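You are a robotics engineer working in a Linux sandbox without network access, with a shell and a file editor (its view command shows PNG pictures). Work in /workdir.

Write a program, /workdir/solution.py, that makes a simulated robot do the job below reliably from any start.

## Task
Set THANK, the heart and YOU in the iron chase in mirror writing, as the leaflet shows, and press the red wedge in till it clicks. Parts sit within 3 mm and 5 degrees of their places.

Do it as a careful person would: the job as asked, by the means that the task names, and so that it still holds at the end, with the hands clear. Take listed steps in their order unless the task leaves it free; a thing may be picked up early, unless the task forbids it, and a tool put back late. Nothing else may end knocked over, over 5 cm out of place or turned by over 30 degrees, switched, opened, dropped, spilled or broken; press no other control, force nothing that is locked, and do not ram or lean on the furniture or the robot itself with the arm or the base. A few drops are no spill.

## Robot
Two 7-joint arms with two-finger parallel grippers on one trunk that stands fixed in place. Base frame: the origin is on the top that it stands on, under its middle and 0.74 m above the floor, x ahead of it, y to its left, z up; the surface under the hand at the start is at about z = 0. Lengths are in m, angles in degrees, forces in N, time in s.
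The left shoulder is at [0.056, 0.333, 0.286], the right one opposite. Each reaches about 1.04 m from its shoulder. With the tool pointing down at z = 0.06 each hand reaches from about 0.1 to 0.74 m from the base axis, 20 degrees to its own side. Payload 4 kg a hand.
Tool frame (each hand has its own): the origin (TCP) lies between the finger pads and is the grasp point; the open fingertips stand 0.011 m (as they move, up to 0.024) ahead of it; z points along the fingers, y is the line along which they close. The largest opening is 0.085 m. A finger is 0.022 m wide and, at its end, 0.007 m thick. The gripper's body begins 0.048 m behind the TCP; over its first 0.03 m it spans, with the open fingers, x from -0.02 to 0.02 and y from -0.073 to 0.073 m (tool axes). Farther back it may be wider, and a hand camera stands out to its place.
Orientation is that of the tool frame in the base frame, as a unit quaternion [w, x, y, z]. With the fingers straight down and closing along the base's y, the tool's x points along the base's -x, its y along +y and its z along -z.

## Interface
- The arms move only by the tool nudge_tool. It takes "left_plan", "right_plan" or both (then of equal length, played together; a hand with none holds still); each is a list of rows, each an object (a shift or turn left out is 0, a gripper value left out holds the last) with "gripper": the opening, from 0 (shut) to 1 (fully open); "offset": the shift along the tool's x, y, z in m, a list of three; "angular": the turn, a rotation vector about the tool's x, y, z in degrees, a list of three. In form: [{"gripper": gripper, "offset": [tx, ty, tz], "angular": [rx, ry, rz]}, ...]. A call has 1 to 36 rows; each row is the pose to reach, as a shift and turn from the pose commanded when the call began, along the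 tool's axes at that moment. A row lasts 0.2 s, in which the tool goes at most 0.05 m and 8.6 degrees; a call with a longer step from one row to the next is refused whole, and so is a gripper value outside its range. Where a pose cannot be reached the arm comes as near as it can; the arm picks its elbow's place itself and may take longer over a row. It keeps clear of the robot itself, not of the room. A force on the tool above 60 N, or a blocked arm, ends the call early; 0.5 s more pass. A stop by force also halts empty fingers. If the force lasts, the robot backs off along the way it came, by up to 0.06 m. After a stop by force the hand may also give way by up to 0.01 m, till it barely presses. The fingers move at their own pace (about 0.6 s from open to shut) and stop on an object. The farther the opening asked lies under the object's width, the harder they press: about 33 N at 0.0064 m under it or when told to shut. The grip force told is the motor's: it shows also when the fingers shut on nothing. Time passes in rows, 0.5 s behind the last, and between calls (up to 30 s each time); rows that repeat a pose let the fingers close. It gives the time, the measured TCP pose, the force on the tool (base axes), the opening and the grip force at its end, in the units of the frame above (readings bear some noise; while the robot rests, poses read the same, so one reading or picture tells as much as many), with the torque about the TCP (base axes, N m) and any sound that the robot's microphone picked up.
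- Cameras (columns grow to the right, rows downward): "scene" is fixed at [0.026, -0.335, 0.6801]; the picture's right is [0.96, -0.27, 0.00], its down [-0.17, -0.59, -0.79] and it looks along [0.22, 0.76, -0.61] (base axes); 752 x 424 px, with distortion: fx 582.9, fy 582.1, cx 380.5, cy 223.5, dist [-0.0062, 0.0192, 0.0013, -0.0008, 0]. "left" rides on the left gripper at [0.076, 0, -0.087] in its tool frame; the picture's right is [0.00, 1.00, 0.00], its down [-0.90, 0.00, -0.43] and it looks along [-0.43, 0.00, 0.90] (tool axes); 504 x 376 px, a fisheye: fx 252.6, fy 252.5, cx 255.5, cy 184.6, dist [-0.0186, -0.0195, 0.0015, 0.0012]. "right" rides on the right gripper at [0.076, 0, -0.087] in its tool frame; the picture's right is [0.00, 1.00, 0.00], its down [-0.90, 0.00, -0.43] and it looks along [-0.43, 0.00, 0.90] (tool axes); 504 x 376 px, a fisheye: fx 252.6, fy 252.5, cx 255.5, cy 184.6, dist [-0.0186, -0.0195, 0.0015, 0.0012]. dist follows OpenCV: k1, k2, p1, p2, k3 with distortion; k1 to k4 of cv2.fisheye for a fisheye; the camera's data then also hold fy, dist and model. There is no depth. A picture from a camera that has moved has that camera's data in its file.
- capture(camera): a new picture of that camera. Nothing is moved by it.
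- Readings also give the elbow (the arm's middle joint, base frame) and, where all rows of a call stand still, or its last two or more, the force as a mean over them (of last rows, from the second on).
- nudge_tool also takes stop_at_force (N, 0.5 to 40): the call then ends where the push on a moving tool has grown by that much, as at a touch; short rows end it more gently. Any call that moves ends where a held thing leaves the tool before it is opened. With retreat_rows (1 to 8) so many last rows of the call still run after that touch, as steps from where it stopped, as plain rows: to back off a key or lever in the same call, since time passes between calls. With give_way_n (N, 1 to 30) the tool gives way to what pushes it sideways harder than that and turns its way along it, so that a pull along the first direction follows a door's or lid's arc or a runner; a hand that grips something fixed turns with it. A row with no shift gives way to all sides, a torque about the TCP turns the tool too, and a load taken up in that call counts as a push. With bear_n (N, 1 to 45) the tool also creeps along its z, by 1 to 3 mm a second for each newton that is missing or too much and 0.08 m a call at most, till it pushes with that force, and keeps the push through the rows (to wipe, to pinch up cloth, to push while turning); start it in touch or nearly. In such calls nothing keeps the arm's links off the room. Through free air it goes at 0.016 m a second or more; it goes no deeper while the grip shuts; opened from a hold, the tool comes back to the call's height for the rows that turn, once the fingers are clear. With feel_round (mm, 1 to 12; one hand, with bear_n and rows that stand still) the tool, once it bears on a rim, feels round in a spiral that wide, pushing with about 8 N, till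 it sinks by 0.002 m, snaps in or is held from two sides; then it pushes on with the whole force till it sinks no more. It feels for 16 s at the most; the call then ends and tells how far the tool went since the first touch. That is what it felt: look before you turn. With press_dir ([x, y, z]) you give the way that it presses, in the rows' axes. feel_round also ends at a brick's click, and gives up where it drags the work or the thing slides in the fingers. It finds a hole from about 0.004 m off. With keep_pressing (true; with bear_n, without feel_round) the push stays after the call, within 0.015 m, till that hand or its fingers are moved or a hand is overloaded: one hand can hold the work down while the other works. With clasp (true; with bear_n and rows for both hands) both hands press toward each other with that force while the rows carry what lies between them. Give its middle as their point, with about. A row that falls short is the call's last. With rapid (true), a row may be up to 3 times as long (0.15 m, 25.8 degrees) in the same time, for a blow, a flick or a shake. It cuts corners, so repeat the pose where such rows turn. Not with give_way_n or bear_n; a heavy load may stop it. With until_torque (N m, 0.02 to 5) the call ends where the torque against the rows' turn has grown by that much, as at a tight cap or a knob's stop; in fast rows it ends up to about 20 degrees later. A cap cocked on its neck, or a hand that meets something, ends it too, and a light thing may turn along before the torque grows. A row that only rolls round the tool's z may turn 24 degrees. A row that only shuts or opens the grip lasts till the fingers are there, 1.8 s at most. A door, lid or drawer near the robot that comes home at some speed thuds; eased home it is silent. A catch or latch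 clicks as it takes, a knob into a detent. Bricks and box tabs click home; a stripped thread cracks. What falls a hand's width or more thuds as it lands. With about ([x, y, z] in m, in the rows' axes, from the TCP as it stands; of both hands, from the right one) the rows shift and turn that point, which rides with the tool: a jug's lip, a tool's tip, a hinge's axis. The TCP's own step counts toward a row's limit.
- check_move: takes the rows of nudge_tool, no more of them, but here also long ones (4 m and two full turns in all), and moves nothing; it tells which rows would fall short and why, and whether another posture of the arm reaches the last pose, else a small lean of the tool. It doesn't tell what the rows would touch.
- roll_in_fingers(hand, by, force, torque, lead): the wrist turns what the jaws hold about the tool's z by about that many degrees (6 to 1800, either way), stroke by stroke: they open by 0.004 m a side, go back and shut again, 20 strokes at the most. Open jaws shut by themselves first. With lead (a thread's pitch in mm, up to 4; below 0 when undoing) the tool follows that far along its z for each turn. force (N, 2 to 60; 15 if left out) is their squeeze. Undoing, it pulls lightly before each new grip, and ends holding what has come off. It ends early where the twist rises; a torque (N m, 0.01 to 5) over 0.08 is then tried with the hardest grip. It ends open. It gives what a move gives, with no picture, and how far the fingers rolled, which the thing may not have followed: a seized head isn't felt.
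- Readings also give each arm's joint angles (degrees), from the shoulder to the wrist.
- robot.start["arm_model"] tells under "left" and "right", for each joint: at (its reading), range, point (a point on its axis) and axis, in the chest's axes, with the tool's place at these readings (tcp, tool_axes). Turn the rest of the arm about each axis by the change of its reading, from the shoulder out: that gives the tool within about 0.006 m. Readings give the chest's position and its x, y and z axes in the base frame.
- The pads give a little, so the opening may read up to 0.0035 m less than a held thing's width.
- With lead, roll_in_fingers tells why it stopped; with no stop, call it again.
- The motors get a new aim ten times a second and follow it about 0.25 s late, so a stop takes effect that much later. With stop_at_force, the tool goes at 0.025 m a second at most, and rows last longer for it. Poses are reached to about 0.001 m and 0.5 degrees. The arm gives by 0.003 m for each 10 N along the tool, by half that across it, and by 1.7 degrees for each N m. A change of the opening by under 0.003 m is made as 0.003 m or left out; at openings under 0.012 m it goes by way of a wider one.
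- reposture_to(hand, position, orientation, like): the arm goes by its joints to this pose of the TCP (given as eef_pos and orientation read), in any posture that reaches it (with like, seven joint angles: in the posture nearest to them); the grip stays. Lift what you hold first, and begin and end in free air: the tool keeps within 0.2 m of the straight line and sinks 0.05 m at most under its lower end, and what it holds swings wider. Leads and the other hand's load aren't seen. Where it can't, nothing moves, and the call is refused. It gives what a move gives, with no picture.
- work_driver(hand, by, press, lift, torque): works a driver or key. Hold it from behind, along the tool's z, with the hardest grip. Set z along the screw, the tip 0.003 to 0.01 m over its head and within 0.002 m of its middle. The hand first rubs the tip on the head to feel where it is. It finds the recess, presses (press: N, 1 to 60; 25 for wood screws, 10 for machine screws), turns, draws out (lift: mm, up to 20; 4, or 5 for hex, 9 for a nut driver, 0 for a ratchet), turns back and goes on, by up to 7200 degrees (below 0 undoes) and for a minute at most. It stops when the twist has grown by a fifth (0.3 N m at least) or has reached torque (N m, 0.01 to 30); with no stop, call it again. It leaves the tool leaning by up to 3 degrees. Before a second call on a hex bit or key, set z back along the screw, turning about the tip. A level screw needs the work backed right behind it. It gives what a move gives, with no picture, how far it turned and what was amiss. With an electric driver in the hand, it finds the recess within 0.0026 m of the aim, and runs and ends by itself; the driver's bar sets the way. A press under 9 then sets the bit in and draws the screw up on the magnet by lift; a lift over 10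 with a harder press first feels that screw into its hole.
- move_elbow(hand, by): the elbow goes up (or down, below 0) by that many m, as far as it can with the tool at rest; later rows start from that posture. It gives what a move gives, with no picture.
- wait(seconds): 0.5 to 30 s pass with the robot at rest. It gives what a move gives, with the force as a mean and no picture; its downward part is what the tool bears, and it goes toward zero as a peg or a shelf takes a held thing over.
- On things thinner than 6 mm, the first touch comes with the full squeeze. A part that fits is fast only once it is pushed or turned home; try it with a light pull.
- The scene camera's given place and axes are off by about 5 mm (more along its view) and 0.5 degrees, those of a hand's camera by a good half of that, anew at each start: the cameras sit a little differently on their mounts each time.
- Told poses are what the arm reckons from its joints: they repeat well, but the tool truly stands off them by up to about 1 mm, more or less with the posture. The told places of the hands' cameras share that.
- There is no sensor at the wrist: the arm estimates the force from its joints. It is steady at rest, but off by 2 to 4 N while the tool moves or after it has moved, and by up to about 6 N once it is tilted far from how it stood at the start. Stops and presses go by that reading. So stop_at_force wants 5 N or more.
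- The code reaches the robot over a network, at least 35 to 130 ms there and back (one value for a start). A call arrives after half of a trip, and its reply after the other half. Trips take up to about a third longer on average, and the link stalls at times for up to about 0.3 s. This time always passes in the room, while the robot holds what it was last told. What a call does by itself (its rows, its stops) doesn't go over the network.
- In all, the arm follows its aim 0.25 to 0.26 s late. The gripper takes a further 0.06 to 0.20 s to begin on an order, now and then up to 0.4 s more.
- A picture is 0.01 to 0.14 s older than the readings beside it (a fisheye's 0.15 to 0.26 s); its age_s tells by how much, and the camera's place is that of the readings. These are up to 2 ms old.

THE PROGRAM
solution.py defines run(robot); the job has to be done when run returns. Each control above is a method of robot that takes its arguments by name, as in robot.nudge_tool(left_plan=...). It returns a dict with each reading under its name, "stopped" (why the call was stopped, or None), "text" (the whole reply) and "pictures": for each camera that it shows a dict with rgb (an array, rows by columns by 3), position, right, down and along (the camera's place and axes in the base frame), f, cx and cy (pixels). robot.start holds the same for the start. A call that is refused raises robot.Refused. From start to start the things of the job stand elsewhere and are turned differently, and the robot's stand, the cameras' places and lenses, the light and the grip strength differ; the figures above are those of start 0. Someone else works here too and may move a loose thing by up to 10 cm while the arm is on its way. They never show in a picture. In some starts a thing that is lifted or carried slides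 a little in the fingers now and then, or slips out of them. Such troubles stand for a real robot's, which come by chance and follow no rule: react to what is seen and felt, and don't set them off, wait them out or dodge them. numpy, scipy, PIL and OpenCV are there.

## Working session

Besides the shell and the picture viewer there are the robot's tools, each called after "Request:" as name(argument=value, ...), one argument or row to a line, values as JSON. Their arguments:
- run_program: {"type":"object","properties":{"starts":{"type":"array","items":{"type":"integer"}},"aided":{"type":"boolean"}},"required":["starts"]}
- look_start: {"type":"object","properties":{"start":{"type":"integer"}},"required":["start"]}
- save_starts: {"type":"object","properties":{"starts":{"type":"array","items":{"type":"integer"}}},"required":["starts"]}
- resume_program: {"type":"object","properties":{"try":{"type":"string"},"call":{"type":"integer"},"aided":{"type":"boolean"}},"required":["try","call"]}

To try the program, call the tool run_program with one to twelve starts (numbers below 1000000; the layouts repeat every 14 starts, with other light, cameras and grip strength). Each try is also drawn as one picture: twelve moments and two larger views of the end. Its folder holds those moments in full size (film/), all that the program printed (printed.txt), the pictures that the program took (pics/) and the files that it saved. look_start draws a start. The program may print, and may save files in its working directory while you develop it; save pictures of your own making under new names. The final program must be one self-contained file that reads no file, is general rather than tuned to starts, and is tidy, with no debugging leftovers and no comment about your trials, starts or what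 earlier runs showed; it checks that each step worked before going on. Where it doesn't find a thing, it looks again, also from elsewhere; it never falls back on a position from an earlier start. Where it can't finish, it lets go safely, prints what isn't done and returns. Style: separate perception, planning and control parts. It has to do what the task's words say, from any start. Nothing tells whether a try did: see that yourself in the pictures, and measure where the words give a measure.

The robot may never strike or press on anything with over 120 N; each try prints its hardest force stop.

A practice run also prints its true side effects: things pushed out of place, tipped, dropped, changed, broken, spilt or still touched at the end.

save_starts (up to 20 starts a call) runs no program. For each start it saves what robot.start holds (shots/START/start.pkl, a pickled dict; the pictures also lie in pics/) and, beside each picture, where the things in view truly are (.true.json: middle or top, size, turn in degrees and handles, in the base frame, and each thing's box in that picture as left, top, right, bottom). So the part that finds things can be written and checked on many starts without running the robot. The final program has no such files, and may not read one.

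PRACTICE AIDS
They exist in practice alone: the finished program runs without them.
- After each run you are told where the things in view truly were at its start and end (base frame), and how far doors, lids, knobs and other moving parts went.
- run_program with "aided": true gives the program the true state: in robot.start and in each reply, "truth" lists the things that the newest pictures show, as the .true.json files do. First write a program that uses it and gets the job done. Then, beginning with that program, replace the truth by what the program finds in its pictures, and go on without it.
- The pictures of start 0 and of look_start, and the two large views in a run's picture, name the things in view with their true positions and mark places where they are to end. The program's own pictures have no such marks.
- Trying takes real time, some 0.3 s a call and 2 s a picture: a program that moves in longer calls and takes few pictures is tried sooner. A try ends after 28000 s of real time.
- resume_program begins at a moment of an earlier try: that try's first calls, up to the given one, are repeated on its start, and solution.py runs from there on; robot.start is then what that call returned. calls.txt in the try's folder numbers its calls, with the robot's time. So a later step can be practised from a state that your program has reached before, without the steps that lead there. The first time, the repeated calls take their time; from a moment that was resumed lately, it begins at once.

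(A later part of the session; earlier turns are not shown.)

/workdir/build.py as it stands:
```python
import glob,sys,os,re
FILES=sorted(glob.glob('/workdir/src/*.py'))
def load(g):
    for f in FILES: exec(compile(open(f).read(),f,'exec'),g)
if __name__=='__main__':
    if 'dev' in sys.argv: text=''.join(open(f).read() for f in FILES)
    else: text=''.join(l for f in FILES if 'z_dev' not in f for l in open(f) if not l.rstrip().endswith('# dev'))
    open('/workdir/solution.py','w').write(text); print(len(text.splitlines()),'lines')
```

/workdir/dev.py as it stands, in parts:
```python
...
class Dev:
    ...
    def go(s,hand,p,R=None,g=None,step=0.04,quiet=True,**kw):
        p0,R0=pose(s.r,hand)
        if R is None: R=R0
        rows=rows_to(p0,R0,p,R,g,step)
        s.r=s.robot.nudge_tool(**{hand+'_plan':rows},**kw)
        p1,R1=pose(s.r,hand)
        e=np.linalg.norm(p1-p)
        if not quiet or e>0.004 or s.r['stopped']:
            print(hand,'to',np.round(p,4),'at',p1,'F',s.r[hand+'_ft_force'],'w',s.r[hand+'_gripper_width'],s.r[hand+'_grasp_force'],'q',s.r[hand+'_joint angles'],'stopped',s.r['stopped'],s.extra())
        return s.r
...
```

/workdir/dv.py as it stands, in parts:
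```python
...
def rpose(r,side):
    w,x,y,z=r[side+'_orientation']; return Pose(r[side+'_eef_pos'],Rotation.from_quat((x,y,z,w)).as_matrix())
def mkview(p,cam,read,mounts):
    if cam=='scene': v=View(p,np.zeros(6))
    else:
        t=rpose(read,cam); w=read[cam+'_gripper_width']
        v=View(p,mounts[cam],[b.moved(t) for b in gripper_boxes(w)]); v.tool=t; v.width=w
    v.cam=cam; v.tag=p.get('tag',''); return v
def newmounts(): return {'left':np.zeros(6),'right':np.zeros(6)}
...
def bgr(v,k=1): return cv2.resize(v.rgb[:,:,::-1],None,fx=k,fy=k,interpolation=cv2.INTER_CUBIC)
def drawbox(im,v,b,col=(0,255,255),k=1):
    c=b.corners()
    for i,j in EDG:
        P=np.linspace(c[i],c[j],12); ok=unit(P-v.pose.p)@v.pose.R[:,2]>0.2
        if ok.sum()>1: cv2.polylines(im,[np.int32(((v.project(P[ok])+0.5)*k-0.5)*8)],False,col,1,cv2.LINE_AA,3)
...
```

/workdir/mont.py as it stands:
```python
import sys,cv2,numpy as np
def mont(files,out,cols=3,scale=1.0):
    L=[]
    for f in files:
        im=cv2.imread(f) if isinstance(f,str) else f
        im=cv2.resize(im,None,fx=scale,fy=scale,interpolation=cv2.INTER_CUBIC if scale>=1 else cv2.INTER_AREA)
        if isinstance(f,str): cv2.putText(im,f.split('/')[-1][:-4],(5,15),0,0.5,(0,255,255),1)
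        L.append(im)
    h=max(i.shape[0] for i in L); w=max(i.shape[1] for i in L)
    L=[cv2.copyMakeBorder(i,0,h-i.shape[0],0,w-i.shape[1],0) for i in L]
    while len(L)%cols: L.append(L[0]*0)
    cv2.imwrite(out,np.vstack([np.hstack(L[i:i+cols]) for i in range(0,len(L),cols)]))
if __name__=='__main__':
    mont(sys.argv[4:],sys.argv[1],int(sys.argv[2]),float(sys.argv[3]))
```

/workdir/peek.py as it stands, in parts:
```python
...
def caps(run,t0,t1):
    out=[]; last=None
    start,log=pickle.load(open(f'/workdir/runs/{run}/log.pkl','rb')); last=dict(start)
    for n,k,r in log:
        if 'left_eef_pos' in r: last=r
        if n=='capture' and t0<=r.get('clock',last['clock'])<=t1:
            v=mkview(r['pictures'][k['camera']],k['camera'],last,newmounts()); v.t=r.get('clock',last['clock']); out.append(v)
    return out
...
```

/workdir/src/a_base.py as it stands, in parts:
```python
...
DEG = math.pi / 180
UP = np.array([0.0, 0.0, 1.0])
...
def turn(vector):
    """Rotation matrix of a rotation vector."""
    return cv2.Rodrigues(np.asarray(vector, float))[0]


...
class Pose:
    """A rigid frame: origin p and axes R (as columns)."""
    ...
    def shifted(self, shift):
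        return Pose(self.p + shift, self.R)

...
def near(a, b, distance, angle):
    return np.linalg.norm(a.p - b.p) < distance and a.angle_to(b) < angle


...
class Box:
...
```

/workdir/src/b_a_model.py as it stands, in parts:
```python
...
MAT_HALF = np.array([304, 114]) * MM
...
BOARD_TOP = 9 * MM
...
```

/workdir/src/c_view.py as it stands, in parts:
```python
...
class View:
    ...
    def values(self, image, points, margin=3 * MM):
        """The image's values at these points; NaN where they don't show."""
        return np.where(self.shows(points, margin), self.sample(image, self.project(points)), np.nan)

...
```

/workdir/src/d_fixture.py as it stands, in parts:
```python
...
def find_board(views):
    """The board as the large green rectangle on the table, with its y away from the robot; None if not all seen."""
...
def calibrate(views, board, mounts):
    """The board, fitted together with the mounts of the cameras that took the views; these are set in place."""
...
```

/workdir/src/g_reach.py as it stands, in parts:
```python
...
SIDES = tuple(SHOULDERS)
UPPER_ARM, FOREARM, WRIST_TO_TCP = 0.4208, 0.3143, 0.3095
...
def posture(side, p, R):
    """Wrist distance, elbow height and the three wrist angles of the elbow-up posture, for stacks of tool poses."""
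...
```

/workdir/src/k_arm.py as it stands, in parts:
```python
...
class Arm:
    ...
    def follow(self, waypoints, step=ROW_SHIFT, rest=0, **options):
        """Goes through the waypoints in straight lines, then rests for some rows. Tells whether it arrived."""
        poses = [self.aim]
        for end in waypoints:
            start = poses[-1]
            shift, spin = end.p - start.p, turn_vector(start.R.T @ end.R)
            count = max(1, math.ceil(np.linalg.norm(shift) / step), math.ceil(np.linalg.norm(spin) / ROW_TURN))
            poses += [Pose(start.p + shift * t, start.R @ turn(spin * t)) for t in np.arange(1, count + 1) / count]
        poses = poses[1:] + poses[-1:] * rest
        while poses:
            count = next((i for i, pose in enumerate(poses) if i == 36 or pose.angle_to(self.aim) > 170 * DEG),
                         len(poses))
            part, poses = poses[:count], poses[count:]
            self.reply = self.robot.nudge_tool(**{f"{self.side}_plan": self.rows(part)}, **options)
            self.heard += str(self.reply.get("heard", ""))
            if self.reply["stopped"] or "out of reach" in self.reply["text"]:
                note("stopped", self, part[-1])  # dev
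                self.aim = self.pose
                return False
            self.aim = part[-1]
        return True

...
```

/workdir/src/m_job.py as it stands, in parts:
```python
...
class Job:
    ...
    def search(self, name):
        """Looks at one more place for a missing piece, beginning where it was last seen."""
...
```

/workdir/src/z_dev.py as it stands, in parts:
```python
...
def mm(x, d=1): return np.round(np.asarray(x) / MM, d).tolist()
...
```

```bash
cd /workdir && grep -c "entry" runs/013_*/log.txt | tr '\n' ' '; echo; grep -v "heart\[\|check\|identify" runs/013_start35/log.txt | sed -n 10,62p | cut -c1-140 | sed 's/stopped in row.*//'
```

```text
runs/013_start28/log.txt:5 runs/013_start29/log.txt:2 runs/013_start30/log.txt:10 runs/013_start31/log.txt:1 runs/013_start32/log.txt:1 runs/013_start33/log.txt:10 runs/013_start34/log.txt:4 runs/013_start35/log.txt:72 runs/013_start36/log.txt:0 runs/013_start37/log.txt:1 runs/013_start38/log.txt:8 runs/013_start39/log.txt:1 
113 entry: err[0.3, -0.3, 11.3] a0.5 F[0.5, -0.4, -0.2] [0.0, 0.0025] 
116 over rim: err[0.3, -0.3, 0.6] a0.2 F[0.4, -0.6, -0.2] [] 
117 stopped: left [0.6, -0.0, 11.1] F[0.4, 1.5, 1.6] 
117 entry: err[0.6, -0.0, 11.1] a0.2 F[0.4, 1.5, 1.6] [0.0007, 0.0025] 
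120 over rim: err[0.0, -0.3, -0.0] a0.4 F[0.2, 0.4, -1.2] [] 
121 stopped: left [-0.1, -0.8, 10.6] F[1.1, 0.5, 0.2] 
121 entry: err[-0.1, -0.8, 10.6] a0.5 F[1.1, 0.5, 0.2] [-0.0007, 0.0025] 
124 over rim: err[0.6, 0.6, 0.5] a0.2 F[0.9, -0.3, -1.0] [] 
125 stopped: left [0.4, 0.9, 10.7] F[-0.2, 0.9, 0.7] 
125 entry: err[0.4, 0.9, 10.7] a0.2 F[-0.2, 0.9, 0.7] [0.0014, 0.0025] 
128 over rim: err[0.3, 0.1, 0.5] a0.6 F[0.7, 0.1, -0.2] [] 
129 stopped: left [-0.2, -0.5, 10.3] F[0.7, 0.7, 0.0] 
129 entry: err[-0.2, -0.5, 10.3] a0.6 F[0.7, 0.7, 0.0] [-0.0014, 0.0025] 
132 over rim: err[0.5, -0.7, 0.1] a0.4 F[1.0, -0.4, -1.8] [] 
133 stopped: left [0.4, -0.8, 10.5] F[0.7, 1.5, 0.2] 
133 entry: err[0.4, -0.8, 10.5] a0.4 F[0.7, 1.5, 0.2] [0.0021, 0.0025] 
136 over rim: err[0.3, 0.2, 0.4] a0.2 F[1.4, 1.4, -0.1] [] 
137 stopped: left [-0.3, -0.1, 10.3] F[-0.1, 0.3, -0.3] 
137 entry: err[-0.3, -0.1, 10.3] a0.3 F[-0.1, 0.3, -0.3] [-0.0021, 0.0025] 
143 hold: T d[-1.9, -0.0, 1.3] r[0.0, -6.8, -0.0] cost 108/166
148 stopped: left [-0.0, -0.1, 1.3] F[1.5, 1.6, 0.2] 
148 touch: err[-0.0, -0.1, 0.3] a0.2 F[1.5, 1.6, 0.2] [] 
151 gone: T[272.0, 30.0, 20.0] up[0.0, 0.0, 1.0] y106 L9 [0.24]
151 confirm: T d[-1.5, 4.5, 0.0] r[-0.0, -0.0, 0.4] miss0.02 vis0.63
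151 action: --- T pieces hH?A?w?OA?EUSHKwTE?
151 step: T[252.0, -70.0, 20.0] up[-0.0, -0.0, 1.0] y-90 L9 none
151 action: --- T pieces hH?A?w?OA?EUSHKwT?E?
156 confirm: T d[1.8, 0.0, 0.0] r[-0.0, -0.0, 0.1] miss0.02 vis0.49
156 action: --- T pieces hH?A?w?OA?EU?SHKwT?E?U
164 gone: E[264.0, -73.0, 44.0] up[0.0, 0.0, 1.0] y-27 L32 [0.14]
164 action: --- T pieces hH?A?w?OA?EU?SHKwUT
164 step: T[244.0, -65.0, 20.0] up[0.0, 0.0, 1.0] y-89 L9 left w28 tilt 0>0 to T[260.0, 100.0, 26.0] up[0.0, 0.0, 1.0] y-90 L14
171 confirm: T d[4.2, 7.6, 0.0] r[0.0, 0.0, -0.4] miss0.07 vis0.63
171 action: --- T pieces hH?A?w?OA?EU?SHKwUT
171 step: T[252.0, -69.0, 20.0] up[0.0, 0.0, 1.0] y-89 L9 left w28 tilt 0>0 to T[260.0, 100.0, 26.0] up[0.0, 0.0, 1.0] y-90 L14
174 confirm: T d[0.9, -0.4, 0.0] r[0.0, 0.0, -1.0] miss0.06 vis0.95
180 picked: T err[0.2, -0.0, 0.5] short0.2 w28.1
183 gone: U[339.0, 21.0, 20.0] up[0.0, 0.0, 1.0] y-6 L9 [0.17]
183 hold: T d[0.6, -0.0, -0.4] r[0.0, -7.9, 0.0] cost 123/135
183 chase: d[0.4, 0.2, 0.0] r[0.0, 0.0, -0.2] share0.81
187 over rim: err[-0.0, -0.4, 0.8] a0.1 F[-0.1, 1.7, 3.2] [] 
188 stopped: left [-0.0, -0.4, 13.9] F[1.2, 0.3, 0.4] 
188 entry: err[-0.0, -0.4, 13.9] a0.4 F[1.2, 0.3, 0.4] [0.0, 0.0025] 
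192 over rim: err[0.6, 0.0, 0.2] a0.3 F[1.0, 0.6, -1.1] [] 
193 stopped: left [0.9, -0.1, 13.5] F[1.1, 0.6, -1.1] 
193 entry: err[0.9, -0.1, 13.5] a0.3 F[1.1, 0.6, -1.1] [0.0007, 0.0025] 
196 stopped: left [-0.0, 1.1, -0.2] F[1.9, 0.4, 1.2] 
197 over rim: err[-0.0, -0.8, -0.0] a0.3 F[1.4, 0.2, 1.3] [] 
198 stopped: left [0.2, -0.8, 13.2] F[1.2, 0.3, -0.7] 
198 entry: err[0.2, -0.8, 13.2] a0.3 F[1.2, 0.3, -0.7] [-0.0007, 0.0025] 
202 over rim: err[-0.3, 1.0, -0.0] a0.3 F[1.2, 1.1, -0.5] [] 
203 stopped: left [-0.0, 0.9, 13.2] F[0.8, 1.3, 1.0] 
203 entry: err[-0.0, 0.9, 13.2] a0.2 F[0.8, 1.3, 1.0] [0.0014, 0.0025] 
```

```bash
cd /workdir && export OMP_NUM_THREADS=1 OPENBLAS_NUM_THREADS=1; cat v/snapA.txt v/snapB.txt; head -24 runs/013_start35/log.txt | cut -c1-150; cat > t2.py <<'EOF'
from peek import *
run=sys.argv[1]
start,log=pickle.load(open(f'/workdir/runs/{run}/log.pkl','rb')); m=newmounts()
S=[mkview(p,c,start,m) for c,p in start['pictures'].items()]; r=find_board(S); print(r.p*1e3,r.yaw/DEG)
V=caps(run,0,100)[:9]
for v in V: v.mount=m[v.cam]
print([(v.cam[0],round(v.t)) for v in V])
b=calibrate(V,r,list(m.values())); print(b.p*1e3,b.yaw/DEG,{k:np.r_[x[:3]*1e3,x[3:]/DEG].round(2).tolist() for k,x in m.items()})
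ims=[]
for v in V:
    im=bgr(v); drawbox(im,v,Box(b.shifted(UP*BOARD_TOP),(*MAT_HALF,0))); ims.append(im)
mont(ims,'v/t.png',3)
EOF
python3 t2.py 013_start35
```

```text
50 identify: heart[335.0, 247.0, 20.0] up[0.0, 0.0, 1.0] y-132 L9 n4 miss0.02 rival heart 2.49
50 identify: H[211.0, 534.0, 12.0] up[0.0, 0.0, -1.0] y121 L0 n3 miss0.02 rival N 1.00
50 identify: A[135.0, 297.0, 12.0] up[1.0, 0.0, 0.0] y0 L0 n3 miss0.02 rival H 1.02
50 identify: wedge[131.0, 96.0, 9.0] up[-1.0, 0.0, 0.0] y0 L0 n3 miss0.03 rival wedge 1.15
50 identify: O[202.0, 388.0, 20.0] up[0.0, 0.0, 1.0] y136 L9 n3 miss0.10 rival U 1.50
50 identify: A[130.0, 58.0, 14.0] up[0.0, 1.0, 0.0] y-81 L0 n4 miss0.04 rival A 1.01
50 identify: E[261.0, 455.0, 20.0] up[0.0, 0.0, 1.0] y-1 L9 n4 miss0.09 rival T 1.71
50 identify: U[242.0, 21.0, 20.0] up[0.0, 0.0, 1.0] y-71 L9 n4 miss0.06 rival T 2.63
50 identify: S[327.0, 14.0, 20.0] up[0.0, 0.0, 1.0] y94 L9 n4 miss0.04 rival T 3.49
50 identify: H[142.0, 171.0, 18.0] up[-0.0, -0.4, 0.9] y104 LNone n4 miss0.05 rival N 1.90
50 identify: T[243.0, -57.0, 20.0] up[0.0, 0.0, 1.0] y25 L9 n4 miss0.04 rival Y 2.74
50 identify: K[144.0, 231.0, 12.0] up[0.0, 0.0, 1.0] y-11 L0 n4 miss0.06 rival Y 2.96
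50 action: --- T pieces hH?A?w?OA?EUSHTK
88 step: T[243.0, -57.0, 20.0] up[0.0, 0.0, 1.0] y25 L9 left w28 tilt 0>0 to T[257.0, 101.0, 26.0] up[0.0, 0.0, 1.0] y-90 L14
94 identify: wedge[126.0, 108.0, 9.0] up[1.0, 0.0, 0.0] y0 L0 n1 miss0.03 rival wedge 1.77
94 identify: N[121.0, 75.0, 11.0] up[-1.0, 0.0, 0.0] y0 L0 n1 miss0.04 rival Y 1.08
94 confirm: T d[0.4, 5.4, 0.0] r[0.0, 0.0, 0.3] miss0.04 vis0.95
94 identify: T[241.0, -52.0, 20.0] up[0.0, 0.0, 1.0] y25 L9 n1 miss0.04 rival A 7.89
102 picked: T err[0.6, -0.1, 0.6] short0.4 w28.1
108 gone: N[121.0, 75.0, 11.0] up[-1.0, 0.0, 0.0] y0 L0 [0.22]
108 hold: T d[-1.6, -0.0, 1.0] r[0.0, -3.8, 0.0] cost 124/161
108 chase: d[1.0, 3.8, 0.0] r[0.0, 0.0, -0.3] share0.76
112 over rim: err[0.4, -0.0, 0.5] a0.5 F[0.1, -0.5, -0.5] [] 
113 stopped: left [0.3, -0.3, 11.3] F[0.5, -0.4, -0.2] stopped in row 2 (left hand): the force on the tool changed by as much as was asked; the comman
[270. 194.   0.] -90.00000000000001
[('r', 15), ('r', 20), ('r', 27), ('r', 31), ('r', 33), ('r', 38), ('r', 44), ('r', 48), ('r', 50)]
[276.66 199.13   0.  ] -89.96188548794264 {'left': [0.0, 0.0, 0.0, 0.0, 0.0, 0.0], 'right': [-0.38, -0.1, 0.87, -0.03, 0.14, 0.07]}
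```

View /workdir/v/t.png

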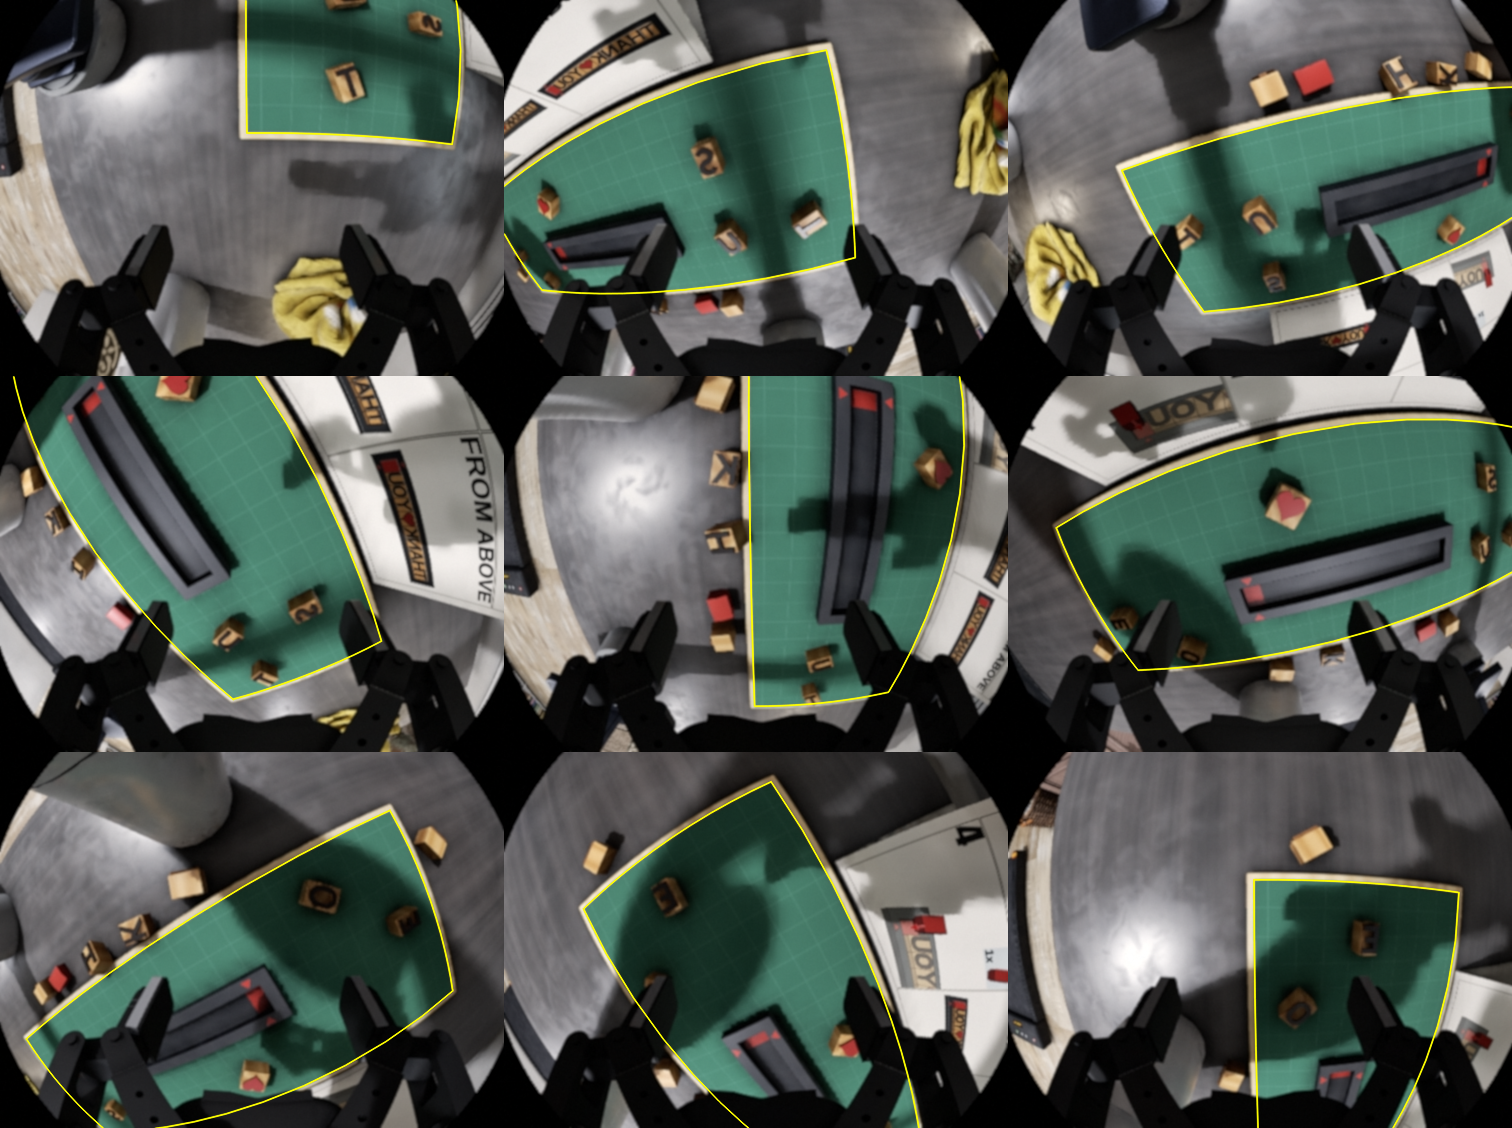

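```bash
cd /workdir && export OMP_NUM_THREADS=1 OPENBLAS_NUM_THREADS=1; cat v/snapA.txt v/snapB.txt; cat > checks.py <<'EOF'
from dv import *
import re,collections
def checks(run):
    start,log=pickle.load(open(f'/workdir/runs/{run}/log.pkl','rb')); last=start
    for n,k,r in log:
        if n=='check_move':
            side=list(k)[0][:-5]; t=rpose(last,side); rows=[t*Pose(x['offset'],turn(np.array(x['angular'])*DEG)) for x in k[side+'_plan']]
            m=re.search(r'row ([\d, ]+) \(row \d+: ([^;]*);',r['text'])
            bad=[int(x)-1 for x in m.group(1).split(',')] if m else []
            yield side,rows,bad,m and m.group(2),r['text'],last
        elif 'left_eef_pos' in r: last=r
if __name__=='__main__':
    seen=[]; C=collections.Counter(); allr=[]
    for d in sorted(glob.glob(f'runs/{sys.argv[1]}_*')):
        for side,rows,bad,why,text,last in checks(d[5:]):
            C[side,why]+=1; allr.append((side,[(p.p,p.R) for p in rows],bad,why,last['left_eef_pos'],last['right_eef_pos']))
            if bad:
                p=rows[bad[len(bad)//2]]
                if not any(s==side and near(p,q,0.06,25*DEG) for s,q in seen):
                    seen.append((side,p)); o='left' if side=='right' else 'right'
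                    w=p.p-WRIST_TO_TCP*p.R[:,2]; ps=posture(side,p.p,p.R)
                    print(d[-2:],side[0],why[-14:],f'{bad[0]}-{bad[-1]}/{len(rows)}','tcp',mm(p.p,0),'wrist',mm(w,0),'d',round(float(ps[0]),2),np.round(np.array(ps[2:])/DEG).tolist(),'other',mm(last[o+'_eef_pos'],0)[:2])
    print(C); pickle.dump(allr,open(f'v/checks{sys.argv[1]}.pkl','wb'))
EOF
python3 checks.py 013 | sed 's/\.0//g'
```

```text
31 r  the other arm 8-20/21 tcp [131, 259, 82] wrist [231, 269, 375] d 0.63 [17, 70, -86] other [212, 657]
31 r  the other arm 9-21/22 tcp [140, 270, 82] wrist [115, 157, 369] d 0.5 [-5, 21, -24] other [212, 657]
31 r e robot's body 23-29/30 tcp [178, 308, 88] wrist [178, 307, 397] d 0.66 [0, 68, 4] other [212, 656]
34 r  the other arm 6-6/7 tcp [182, 275, 135] wrist [181, 275, 445] d 0.64 [-0, 69, -26] other [212, 656]
34 r e robot's body 18-18/19 tcp [184, 345, 38] wrist [182, 345, 348] d 0.69 [-0, 71, -9] other [212, 656]
38 r  the other arm 17-18/19 tcp [170, 350, 44] wrist [168, 351, 354] d 0.69 [-0, 73, 63] other [208, 656]
38 r  the other arm 14-18/19 tcp [172, 350, 111] wrist [173, 350, 421] d 0.7 [0, 81, 56] other [208, 656]
Counter({('right', None): 668, ('left', None): 456, ('right', "the arm would meet the robot's body"): 20, ('right', 'the arm would meet the other arm'): 17})
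```

```bash
cd /workdir && export OMP_NUM_THREADS=1 OPENBLAS_NUM_THREADS=1; cat > t3.py <<'EOF'
from dv import *
A=pickle.load(open('v/checks013.pkl','rb'))
im=np.full((2,600,1100,3),255,np.uint8)
for pas in (0,1):
  for side,rows,bad,why,l,r in A:
    for i,(p,R) in enumerate(rows):
        w=p-WRIST_TO_TCP*R[:,2]; b=i in bad
        if b!=pas: continue
        col=(0,160,0) if not b else (0,0,255) if 'body' in why else (255,0,0)
        cv2.circle(im[SIDES.index(side)],(int(800-w[1]*1000),int(520-w[0]*800)),1+b,col,-1)
for k in (0,1):
    for y in range(-300,900,100): cv2.line(im[k],(800-y,0),(800-y,600),(200,200,200)); cv2.putText(im[k],str(y),(800-y,595),0,0.4,(0,0,0))
    for x in range(-100,700,100): cv2.line(im[k],(0,int(520-x*.8)),(1100,int(520-x*.8)),(200,200,200)); cv2.putText(im[k],str(x),(0,int(520-x*.8)),0,0.4,(0,0,0))
cv2.imwrite('v/t.png',cv2.resize(np.vstack(im),None,fx=0.8,fy=0.8,interpolation=cv2.INTER_AREA))
EOF
python3 t3.py; cat v/snapA.txt v/snapB.txt
```

```text
(no output)
```

View /workdir/v/t.png

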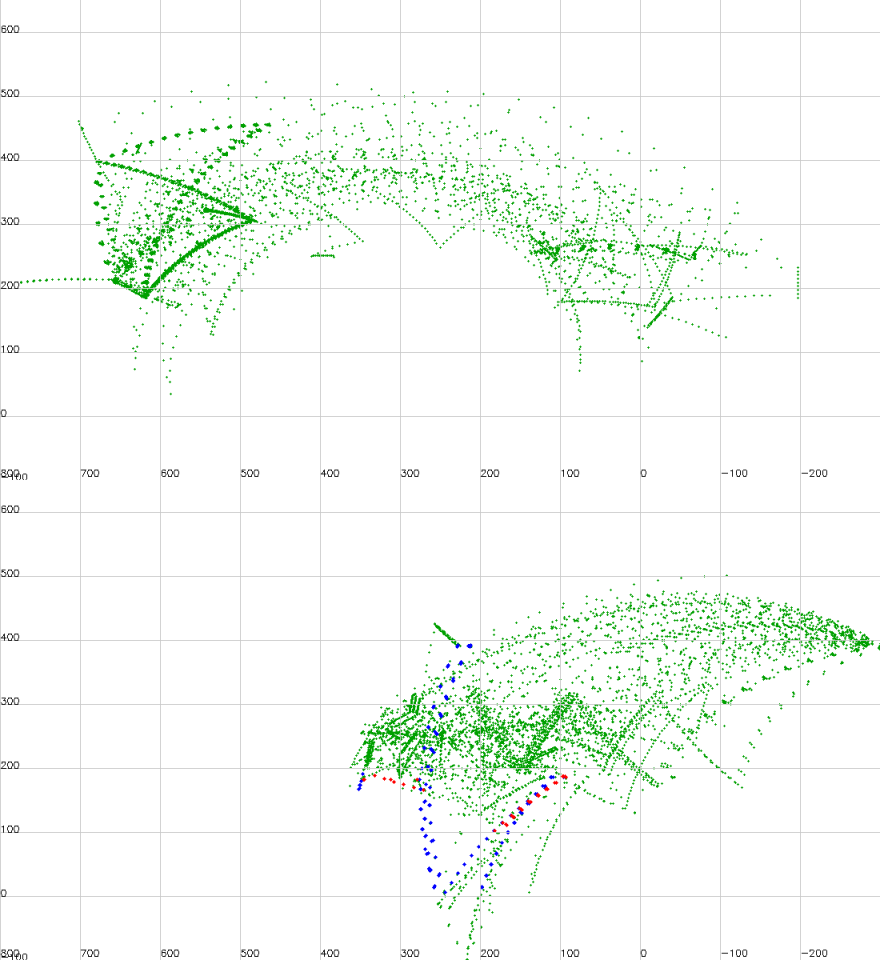

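```bash
cd /workdir && ls -la runs/013_*/events.pkl; top -bn1 | sed -n 4,10p; grep -v "heart\[\|check" runs/013_start33/log.txt | awk '$1>=560' | cut -c1-150 | sed 's/stopped in row.*//' | head -60
```

```text
MiB Mem :   3984.7 total,   1053.6 free,   2429.5 used,    735.3 buff/cache     
MiB Swap:      0.0 total,      0.0 free,      0.0 used.   1555.3 avail Mem 

  PID USER      PR  NI    VIRT    RES    SHR S  %CPU  %MEM     TIME+ COMMAND
 3663 agent     20   0 1154884 781328  51608 R  96.2  19.1   3:42.14 python3.13
 3664 agent     20   0 1815476   1.4g  51368 R  96.2  35.3   3:44.77 python3.13
 2938 root      20   0       0      0      0 I   4.8   0.0   0:18.39 kdamond.0
565 confirm: O d[0.0, -0.2, 0.9] r[0.8, 0.0, 0.0] miss0.05 vis0.80
565 identify: O[130.0, 198.0, 10.0] up[-1.0, 0.0, 0.0] y0 L0 n4 miss0.03 rival U 0.91
573 picked: O err[0.4, -0.1, 0.5] short1.2 w27.9
579 hold: O d[0.8, -0.0, -1.1] r[0.0, 23.8, -0.0] cost 34/84
584 stopped: right [-0.8, -0.0, 6.0] F[-0.1, -1.3, 1.8] 
584 touch: err[-0.8, -0.0, 3.0] a0.2 F[-0.1, -1.3, 1.8] [] 
588 confirm: O d[0.0, 0.8, 3.6] r[-0.1, -0.0, 0.0] miss0.05 vis0.93
588 identify: O[188.0, 117.0, 19.0] up[-1.0, 0.0, -0.0] y102 L9 n1 miss0.05 rival U 1.00
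588 action: --- U pieces wSETHANKhYOO?
596 confirm: O d[0.0, 0.2, -0.6] r[-1.3, 0.0, -0.0] miss0.06 vis0.91
596 identify: O[187.0, 117.0, 19.0] up[-1.0, -0.0, 0.0] y-77 L9 n2 miss0.05 rival U 1.00
596 action: --- U pieces wSETHANKhYOO?
602 step: O[187.0, 117.0, 19.0] up[-1.0, -0.0, 0.0] y-77 L9 left w28 tilt 45>45 to O[321.0, 15.0, 20.0] up[0.0, 0.0, 1.0] y-90 L9
608 confirm: O d[0.0, -0.5, 2.0] r[0.4, 0.0, -0.0] miss0.04 vis0.89
608 identify: O[187.0, 117.0, 19.0] up[-1.0, 0.0, -0.0] y103 L9 n3 miss0.05 rival U 1.01
614 picked: O err[0.3, -0.0, 0.8] short0.7 w27.9
620 hold: O d[1.6, 0.0, 0.3] r[0.0, -9.9, 0.0] cost 71/75
624 stopped: left [-0.0, -0.5, 3.1] F[1.5, -0.1, 1.0] 
624 touch: err[-0.0, -0.5, 0.1] a0.2 F[1.5, -0.1, 1.0] [] 
628 confirm: O d[0.1, -1.3, 0.0] r[0.0, 0.0, -1.1] miss0.27 vis0.93
628 identify: U[319.0, 14.0, 20.0] up[0.0, 0.0, 1.0] y90 L9 n1 miss0.09 rival O 2.62
628 action: --- U pieces wSETHANKhYOU
628 step: U[319.0, 14.0, 20.0] up[0.0, 0.0, 1.0] y90 L9 left w28 tilt 0>0 to U[321.0, 15.0, 20.0] up[0.0, 0.0, 1.0] y180 L9
633 confirm: U d[-0.1, -0.4, 0.0] r[0.0, 0.0, -0.6] miss0.07 vis0.95
633 identify: U[320.0, 14.0, 20.0] up[0.0, 0.0, 1.0] y90 L9 n2 miss0.08 rival H 2.49
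639 picked: U err[0.6, 0.3, -0.2] short1.2 w27.9
644 hold: U d[0.6, 0.0, 0.4] r[0.0, 0.2, 0.0] cost 29/37
648 stopped: left [-0.1, 0.5, 2.8] F[1.0, -0.9, -0.8] 
648 touch: err[-0.1, 0.5, -0.2] a0.4 F[1.0, -0.9, -0.8] [] 
652 confirm: U d[0.1, 0.4, 0.0] r[0.0, 0.0, -0.9] miss0.05 vis0.92
652 identify: U[320.0, 15.0, 20.0] up[0.0, 0.0, 1.0] y179 L9 n1 miss0.05 rival O 2.57
652 action: --- U pieces wSETHANKhYOU
658 step: U[320.0, 15.0, 20.0] up[-0.0, -0.0, 1.0] y179 L9 right w28 tilt 12>12 to U[255.0, 379.0, 26.0] up[0.0, 0.0, 1.0] y-90 L14
662 confirm: U d[-0.3, -0.8, -0.0] r[0.0, 0.0, -0.1] miss0.03 vis0.96
662 identify: U[320.0, 16.0, 20.0] up[0.0, 0.0, 1.0] y179 L9 n2 miss0.05 rival O 2.69
668 picked: U err[0.5, 0.1, 0.5] short0.4 w27.9
673 hold: U d[-0.1, -0.0, -0.1] r[0.0, 2.4, -0.0] cost 24/29
673 chase: d[-0.2, -0.2, 0.0] r[0.0, 0.0, 0.1] share0.67
677 over rim: err[0.2, 1.2, 0.1] a0.4 F[-0.4, -0.9, 0.1] [] 
679 entry: err[0.5, 0.5, 0.5] a0.3 F[0.8, -1.8, 1.8] [0.0, 0.0025] 
680 slid: err[0.4, 0.4, 0.5] a0.3 F[1.1, 0.3, -0.3] [] 
683 confirm: U d[-0.8, -0.2, -0.0] r[0.0, 0.0, -0.1] miss0.03 vis0.96
683 identify: U[255.0, 380.0, 26.0] up[0.0, 0.0, 1.0] y-90 L14 n1 miss0.04 rival U 3.83
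683 action: --- wedge pieces wSETHANKhYOU
691 chase: d[-0.0, -0.0, 0.0] r[0.0, 0.0, -0.2] share0.72
691 identify: T[255.0, 203.0, 26.0] up[-0.0, 0.0, 1.0] y-89 L14 n1 miss0.06 rival T 4.93
691 identify: H[255.0, 223.0, 26.0] up[0.0, -0.0, 1.0] y90 L14 n1 miss0.11 rival N 1.68
691 identify: A[255.0, 245.0, 26.0] up[0.0, 0.0, 1.0] y-90 L14 n2 miss0.04 rival Y 3.46
691 identify: N[255.0, 268.0, 26.0] up[0.0, 0.0, 1.0] y-90 L14 n2 miss0.04 rival H 2.40
691 identify: K[255.0, 290.0, 26.0] up[-0.0, -0.0, 1.0] y-90 L14 n2 miss0.11 rival Y 2.26
691 identify: Y[255.0, 338.0, 26.0] up[-0.0, -0.0, 1.0] y-90 L14 n3 miss0.03 rival T 2.14
691 identify: O[255.0, 360.0, 26.0] up[-0.0, 0.0, 1.0] y-91 L14 n2 miss0.07 rival U 1.90
691 identify: U[255.0, 380.0, 26.0] up[0.0, 0.0, 1.0] y-90 L14 n2 miss0.06 rival O 2.76
691 action: --- wedge pieces wSETHANKhYOU
691 step: wedge[170.0, 240.0, 19.0] up[0.0, 0.0, 1.0] y-109 L9 right w28 tilt 12>12 to wedge[255.0, 399.0, 24.0] up[0.0, 0.0, 1.0] y-90 L14
697 confirm: wedge d[0.5, 0.8, 0.0] r[0.0, 0.0, -1.1] miss0.02 vis0.97
697 identify: wedge[170.0, 240.0, 19.0] up[0.0, 0.0, 1.0] y-109 L9 n4 miss0.15 rival wedge 1.21
704 picked: wedge err[-0.6, -0.2, -0.4] short0.6 w27.9
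708 hold: wedge d[0.4, -0.0, 0.2] r[-0.0, -9.7, 0.0] cost 61/63
708 chase: d[0.2, -0.2, 0.0] r[0.0, 0.0, 0.1] share0.68ls: cannot access 'runs/013_*/events.pkl': No such file or directory
```

```bash
cd /workdir && pkill -f snap.py; grep -v "heart\[\|check" runs/013_start33/log.txt | awk '$1>708' | cut -c1-130 | sed 's/stopped in row.*//' | head -24; echo; grep -v "heart\[\|check" runs/013_start30/log.txt | awk '$1>545' | cut -c1-170 | grep -v "identify: [A-Z]" | sed 's/stopped in row.*//'; grep -B7 -A6 "picked: K" runs/013_start30/log.txt | cut -c1-140 | head -16
```

```text
712 over rim: err[-0.5, 0.3, -0.8] a0.4 F[-1.4, -0.5, 0.6] [] 
713 entry: err[0.3, 0.0, 0.8] a0.5 F[0.4, -2.4, 4.4] [0.0, 0.0] 
717 confirm: wedge d[-0.2, -0.7, -0.0] r[0.0, 0.0, -0.3] miss0.01 vis0.81
717 identify: wedge[255.0, 398.0, 24.0] up[0.0, 0.0, 1.0] y-90 L14 n1 miss0.01 rival wedge 0.94
726 on wedge: err[-0.2, 0.6, 1.1] a0.2 F[0.2, 0.0, 2.6] [] 
728 pressed: err[0.6, 3.6, -0.6] a0.8 F[-0.8, -5.6, 20.4] [20.0] 
730 pressed: err[0.6, 8.0, -3.3] a1.2 F[-0.5, -4.2, 30.1] [30.0] 
733 pressed: err[0.7, 8.3, -3.5] a1.6 F[-1.4, -5.9, 37.7] [38.0] 
736 stopped: right [1.1, 5.3, -6.1] F[0.2, 2.5, 0.9] 
736 pressed: err[1.8, 13.6, -9.6] a2.9 F[0.2, 2.5, 0.9] [45.0] 
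745 chase: d[-0.7, -0.0, 0.0] r[0.0, 0.0, -0.2] share0.63
745 identify: T[255.0, 203.0, 26.0] up[0.0, -0.0, 1.0] y-89 L14 n1 miss0.04 rival T 6.46
745 identify: H[255.0, 223.0, 26.0] up[-0.0, 0.0, 1.0] y90 L14 n1 miss0.03 rival N 2.88
745 identify: A[255.0, 245.0, 26.0] up[-0.0, -0.0, 1.0] y-90 L14 n2 miss0.03 rival Y 3.55
745 identify: N[255.0, 268.0, 26.0] up[-0.0, -0.0, 1.0] y-90 L14 n2 miss0.05 rival H 2.37
745 identify: K[255.0, 289.0, 26.0] up[0.0, 0.0, 1.0] y-90 L14 n2 miss0.02 rival A 5.30
745 identify: Y[255.0, 338.0, 26.0] up[0.0, 0.0, 1.0] y-90 L14 n3 miss0.04 rival T 2.15
745 identify: O[255.0, 359.0, 26.0] up[0.0, -0.0, 1.0] y-91 L14 n2 miss0.07 rival U 1.95
745 identify: U[255.0, 379.0, 26.0] up[-0.0, -0.0, 1.0] y-90 L14 n2 miss0.05 rival O 2.89
745 identify: wedge[255.0, 400.0, 24.0] up[0.0, 0.0, 1.0] y-90 L14 n2 miss0.01 rival wedge 0.77
756 on wedge: err[-0.3, 0.1, 0.2] a0.2 F[-0.4, -0.3, 1.0] [] 
758 pressed: err[0.3, 4.8, -1.9] a1.0 F[-1.3, -2.7, 20.0] [20.0] 
760 pressed: err[0.9, 7.3, -3.0] a1.7 F[-1.3, -3.3, 29.3] [30.0] 
763 stopped: right [0.5, 1.7, -0.8] F[1.0, 0.3, 0.4] 

549 chase: d[0.0, -0.3, 0.0] r[0.0, 0.0, -0.1] share0.62
549 action: --- wedge pieces wSETHANKhYh?h?OU
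549 step: wedge[196.0, 194.0, 19.0] up[0.0, 0.0, 1.0] y-141 L9 right w28 tilt 12>12 to wedge[255.0, 399.0, 24.0] up[0.0, 0.0, 1.0] y-90 L14
555 confirm: wedge d[0.2, 0.3, 0.0] r[0.0, 0.0, -2.3] miss0.02 vis1.00
555 identify: wedge[196.0, 194.0, 19.0] up[0.0, 0.0, 1.0] y-142 L9 n4 miss0.03 rival wedge 1.85
562 picked: wedge err[-0.4, -0.4, -0.7] short0.8 w28.1
566 hold: wedge d[0.7, -0.0, 0.3] r[-0.0, -11.2, 0.0] cost 51/54
566 chase: d[0.3, -0.2, 0.0] r[0.0, 0.0, 0.1] share0.83
570 over rim: err[0.0, 0.0, 1.0] a0.2 F[0.0, 0.4, 0.1] [] 
571 entry: err[0.3, -0.2, 1.0] a0.2 F[1.1, 0.5, 0.3] [0.0, 0.0] 
574 confirm: wedge d[-0.4, -0.4, 0.0] r[0.0, -0.0, 0.3] miss0.01 vis0.87
574 identify: wedge[255.0, 398.0, 24.0] up[-0.0, 0.0, 1.0] y-90 L14 n1 miss0.01 rival wedge 0.98
580 on wedge: err[0.1, 0.4, 2.3] a0.1 F[1.5, 1.9, 3.5] [] 
583 pressed: err[0.5, 1.1, 0.8] a0.2 F[0.2, -8.1, 20.9] [20.0] snap
591 chase: d[-0.8, 0.1, 0.0] r[0.0, 0.0, -0.1] share0.58
591 identify: wedge[255.0, 400.0, 24.0] up[-0.0, 0.0, 1.0] y-91 L14 n2 miss0.01 rival wedge 0.82
216 slid: err[-0.2, 0.4, 0.8] a0.4 F[2.7, 0.5, -0.6] [] 
220 confirm: N d[-0.1, -0.3, 0.0] r[0.0, 0.0, 0.5] miss0.12 vis0.93
220 identify: N[255.0, 269.0, 26.0] up[-0.0, -0.0, 1.0] y-89 L14 n1 miss0.12 rival H 1.50
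220 action: --- K pieces hH?wKSYEUTHAN
228 step: K[165.0, 572.0, 20.0] up[0.0, 0.0, 1.0] y-96 L9 left w21 tilt 0>0 to K[260.0, 61.0, 20.0] up[0.0, 0.0, 1.0] y-120 L9
231 confirm: K d[0.4, 1.2, 0.0] r[0.0, 0.0, 0.5] miss0.04 vis0.96
231 identify: K[165.0, 572.0, 20.0] up[0.0, 0.0, 1.0] y-96 L9 n4 miss0.05 rival Y 4.41
238 picked: K err[-0.0, 0.2, 0.4] short0.5 w20.9
244 hold: K d[0.0, -0.2, 0.1] r[-0.2, -0.0, 0.0] cost 9/10
247 touch: err[0.4, -0.6, 0.5] a0.1 F[0.4, 0.7, 3.3] [] 
251 confirm: K d[0.1, 0.3, 0.0] r[0.0, -0.0, 0.4] miss0.03 vis0.96
251 identify: K[261.0, 60.0, 20.0] up[0.0, 0.0, 1.0] y-120 L9 n1 miss0.03 rival Y 7.46
251 action: --- K pieces hH?wSYEUTHANK
256 step: K[261.0, 60.0, 20.0] up[0.0, -0.0, 1.0] y-120 L9 right w28 tilt 0>0 to K[256.0, 290.0, 25.0] up[0.0, 0.0, 1.0] y-90 L14
260 confirm: K d[-0.5, -0.8, -0.0] r[0.0, -0.0, 1.0] miss0.05 vis0.95
260 identify: K[261.0, 60.0, 20.0] up[-0.0, 0.0, 1.0] y-120 L9 n2 miss0.05 rival N 4.82
```

```bash
cd /workdir && export OMP_NUM_THREADS=1 OPENBLAS_NUM_THREADS=1; cat > calls.py <<'EOF'
from dv import *
run,t0,t1=sys.argv[1],float(sys.argv[2]),float(sys.argv[3])
start,log=pickle.load(open(f'/workdir/runs/{run}/log.pkl','rb'))
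for i,(n,k,r) in enumerate(log):
    if n=='nudge_tool' and t0<=r['clock']<=t1:
        s='left' if 'left_plan' in k else 'right'; p=rpose(r,s)
        print(i+1,round(r['clock'],1),s[0],len(k[s+'_plan']),{a:np.round(b,2).tolist() for a,b in k.items() if 'plan' not in a},mm(p.p),'z',p.R[:,2].round(2),'y',p.R[:,1].round(1),'F',np.round(r[s+'_ft_force'],1),'T',np.round(r[s+'_ft_torque'],2),'w',mm(r[s+'_gripper_width']),r.get('heard',''),str(r['stopped'] or '')[:int(sys.argv[4]) if len(sys.argv)>4 else 0])
        if 'bear_n' in k and len(sys.argv)>4: print('    ',r['text'][:int(sys.argv[4])].replace('\n',' '))
EOF
python3 calls.py 013_start33 722 738 260; python3 calls.py 013_start30 577 585; grep -n "bear\|stop_at" runs/013_start33/calls.txt | tail -3 | cut -c1-200
```

```text
495 722.7 r 16 {} [254.2, 398.5, 82.9] z [ 0.    0.31 -0.95] y [-0.  -1.  -0.3] F [-0.1  0.4 -0.2] T [-0.06  0.06  0.  ] w 0.0  
497 724.1 r 2 {} [254.6, 399.0, 83.6] z [ 0.    0.31 -0.95] y [-0.  -1.  -0.3] F [ 0.6  0.6 -1. ] T [-0.03  0.27  0.  ] w 0.0  
498 726.0 r 6 {'stop_at_force': 7} [254.8, 399.3, 59.8] z [ 0.    0.31 -0.95] y [-0.  -1.  -0.3] F [0.2 0.  2.6] T [-0.15  0.19  0.01] w 0.0  
499 728.3 r 8 {'bear_n': 20, 'press_dir': [0.0, 0.31, 0.95]} [255.6, 402.3, 58.1] z [ 0.    0.32 -0.95] y [-0.  -0.9 -0.3] F [-0.8 -5.6 20.4] T [0.01 0.26 0.  ] w 0.0  
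     clock: 728.3 left_eef_pos: [0.2145, 0.655, 0.2726] left_orientation: [-0.003, 0.844, 0.536, 0.0] left_ft_force: [0.0, 2.0, 0.9] left_mean force: [-0.03, 2.05, 0.89] left_ft_torque: [-0.38, -0.13, -0.37] left_gripper_width: 0.04 left_grasp_force: 0.0 left_joint
500 730.5 r 8 {'bear_n': 30, 'press_dir': [-0.0, 0.32, 0.95]} [255.6, 406.7, 55.4] z [ 0.    0.33 -0.94] y [-0.  -0.9 -0.3] F [-0.5 -4.2 30.1] T [-0.1   0.33 -0.12] w 0.0  
     clock: 730.5 left_eef_pos: [0.2144, 0.655, 0.2727] left_orientation: [-0.004, 0.844, 0.536, 0.001] left_ft_force: [0.0, 2.1, 0.9] left_mean force: [-0.03, 2.04, 0.88] left_ft_torque: [-0.38, -0.16, -0.41] left_gripper_width: 0.04 left_grasp_force: 0.1 left_joi
501 732.7 r 8 {'bear_n': 38, 'press_dir': [-0.0, 0.33, 0.94]} [255.7, 407.0, 55.2] z [ 0.    0.34 -0.94] y [-0.  -0.9 -0.3] F [-1.4 -5.9 37.7] T [-0.2   0.46 -0.07] w 0.0  
     clock: 732.7 left_eef_pos: [0.2144, 0.655, 0.2728] left_orientation: [-0.004, 0.844, 0.536, 0.001] left_ft_force: [-0.1, 2.0, 0.9] left_mean force: [-0.04, 2.02, 0.87] left_ft_torque: [-0.38, -0.15, -0.39] left_gripper_width: 0.04 left_grasp_force: 0.0 left_jo
502 735.5 r 8 {'bear_n': 45, 'press_dir': [-0.0, 0.34, 0.94]} [256.8, 412.3, 49.1] z [ 0.01  0.36 -0.93] y [-0.  -0.9 -0.4] F [0.2 2.5 0.9] T [-0.08  0.05 -0.12] w 0.0  stopped in row 8 (right hand): the arm was blocked (hand on something outside); the commanded pose is now the measured one
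     clock: 735.5 left_eef_pos: [0.2145, 0.6551, 0.2724] left_orientation: [-0.003, 0.844, 0.536, 0.0] left_ft_force: [0.2, 1.6, 0.7] left_mean force: [-0.07, 2.02, 0.85] left_ft_torque: [-0.29, -0.11, -0.42] left_gripper_width: 0.04 left_grasp_force: 0.1 left_join
503 737.7 r 8 {} [256.4, 411.1, 117.4] z [ 0.01  0.35 -0.94] y [-0.  -0.9 -0.4] F [ 1.5 -0.2 -1.9] T [0.04 0.41 0.  ] w 0.0  
413 577.6 r 4 {} [255.0, 402.3, 85.9] z [-0.    0.31 -0.95] y [ 1.  0. -0.] F [ 1.1  0.6 -1. ] T [ 0.05 -0.01  0.14] w 0.0  
415 578.8 r 2 {} [255.1, 402.2, 84.6] z [-0.    0.31 -0.95] y [ 1.  0. -0.] F [ 1.   0.6 -0.6] T [ 0.07 -0.05  0.14] w 0.0  
416 580.5 r 5 {'stop_at_force': 7} [255.0, 402.8, 62.2] z [-0.    0.31 -0.95] y [1. 0. 0.] F [1.5 1.9 3.5] T [-0.1   0.15 -0.03] w 0.0  
417 582.7 r 8 {'bear_n': 20, 'press_dir': [-0.31, 0.0, 0.95]} [255.4, 403.5, 60.7] z [ 0.    0.31 -0.95] y [1. 0. 0.] F [ 0.2 -8.1 20.9] T [-0.31  0.25  0.15] w 0.0 snap 
418 584.8 r 8 {} [254.4, 402.3, 114.3] z [-0.    0.3  -0.95] y [1. 0. 0.] F [ 1.  -0.1  0.8] T [0.1  0.02 0.13] w 0.0  
```

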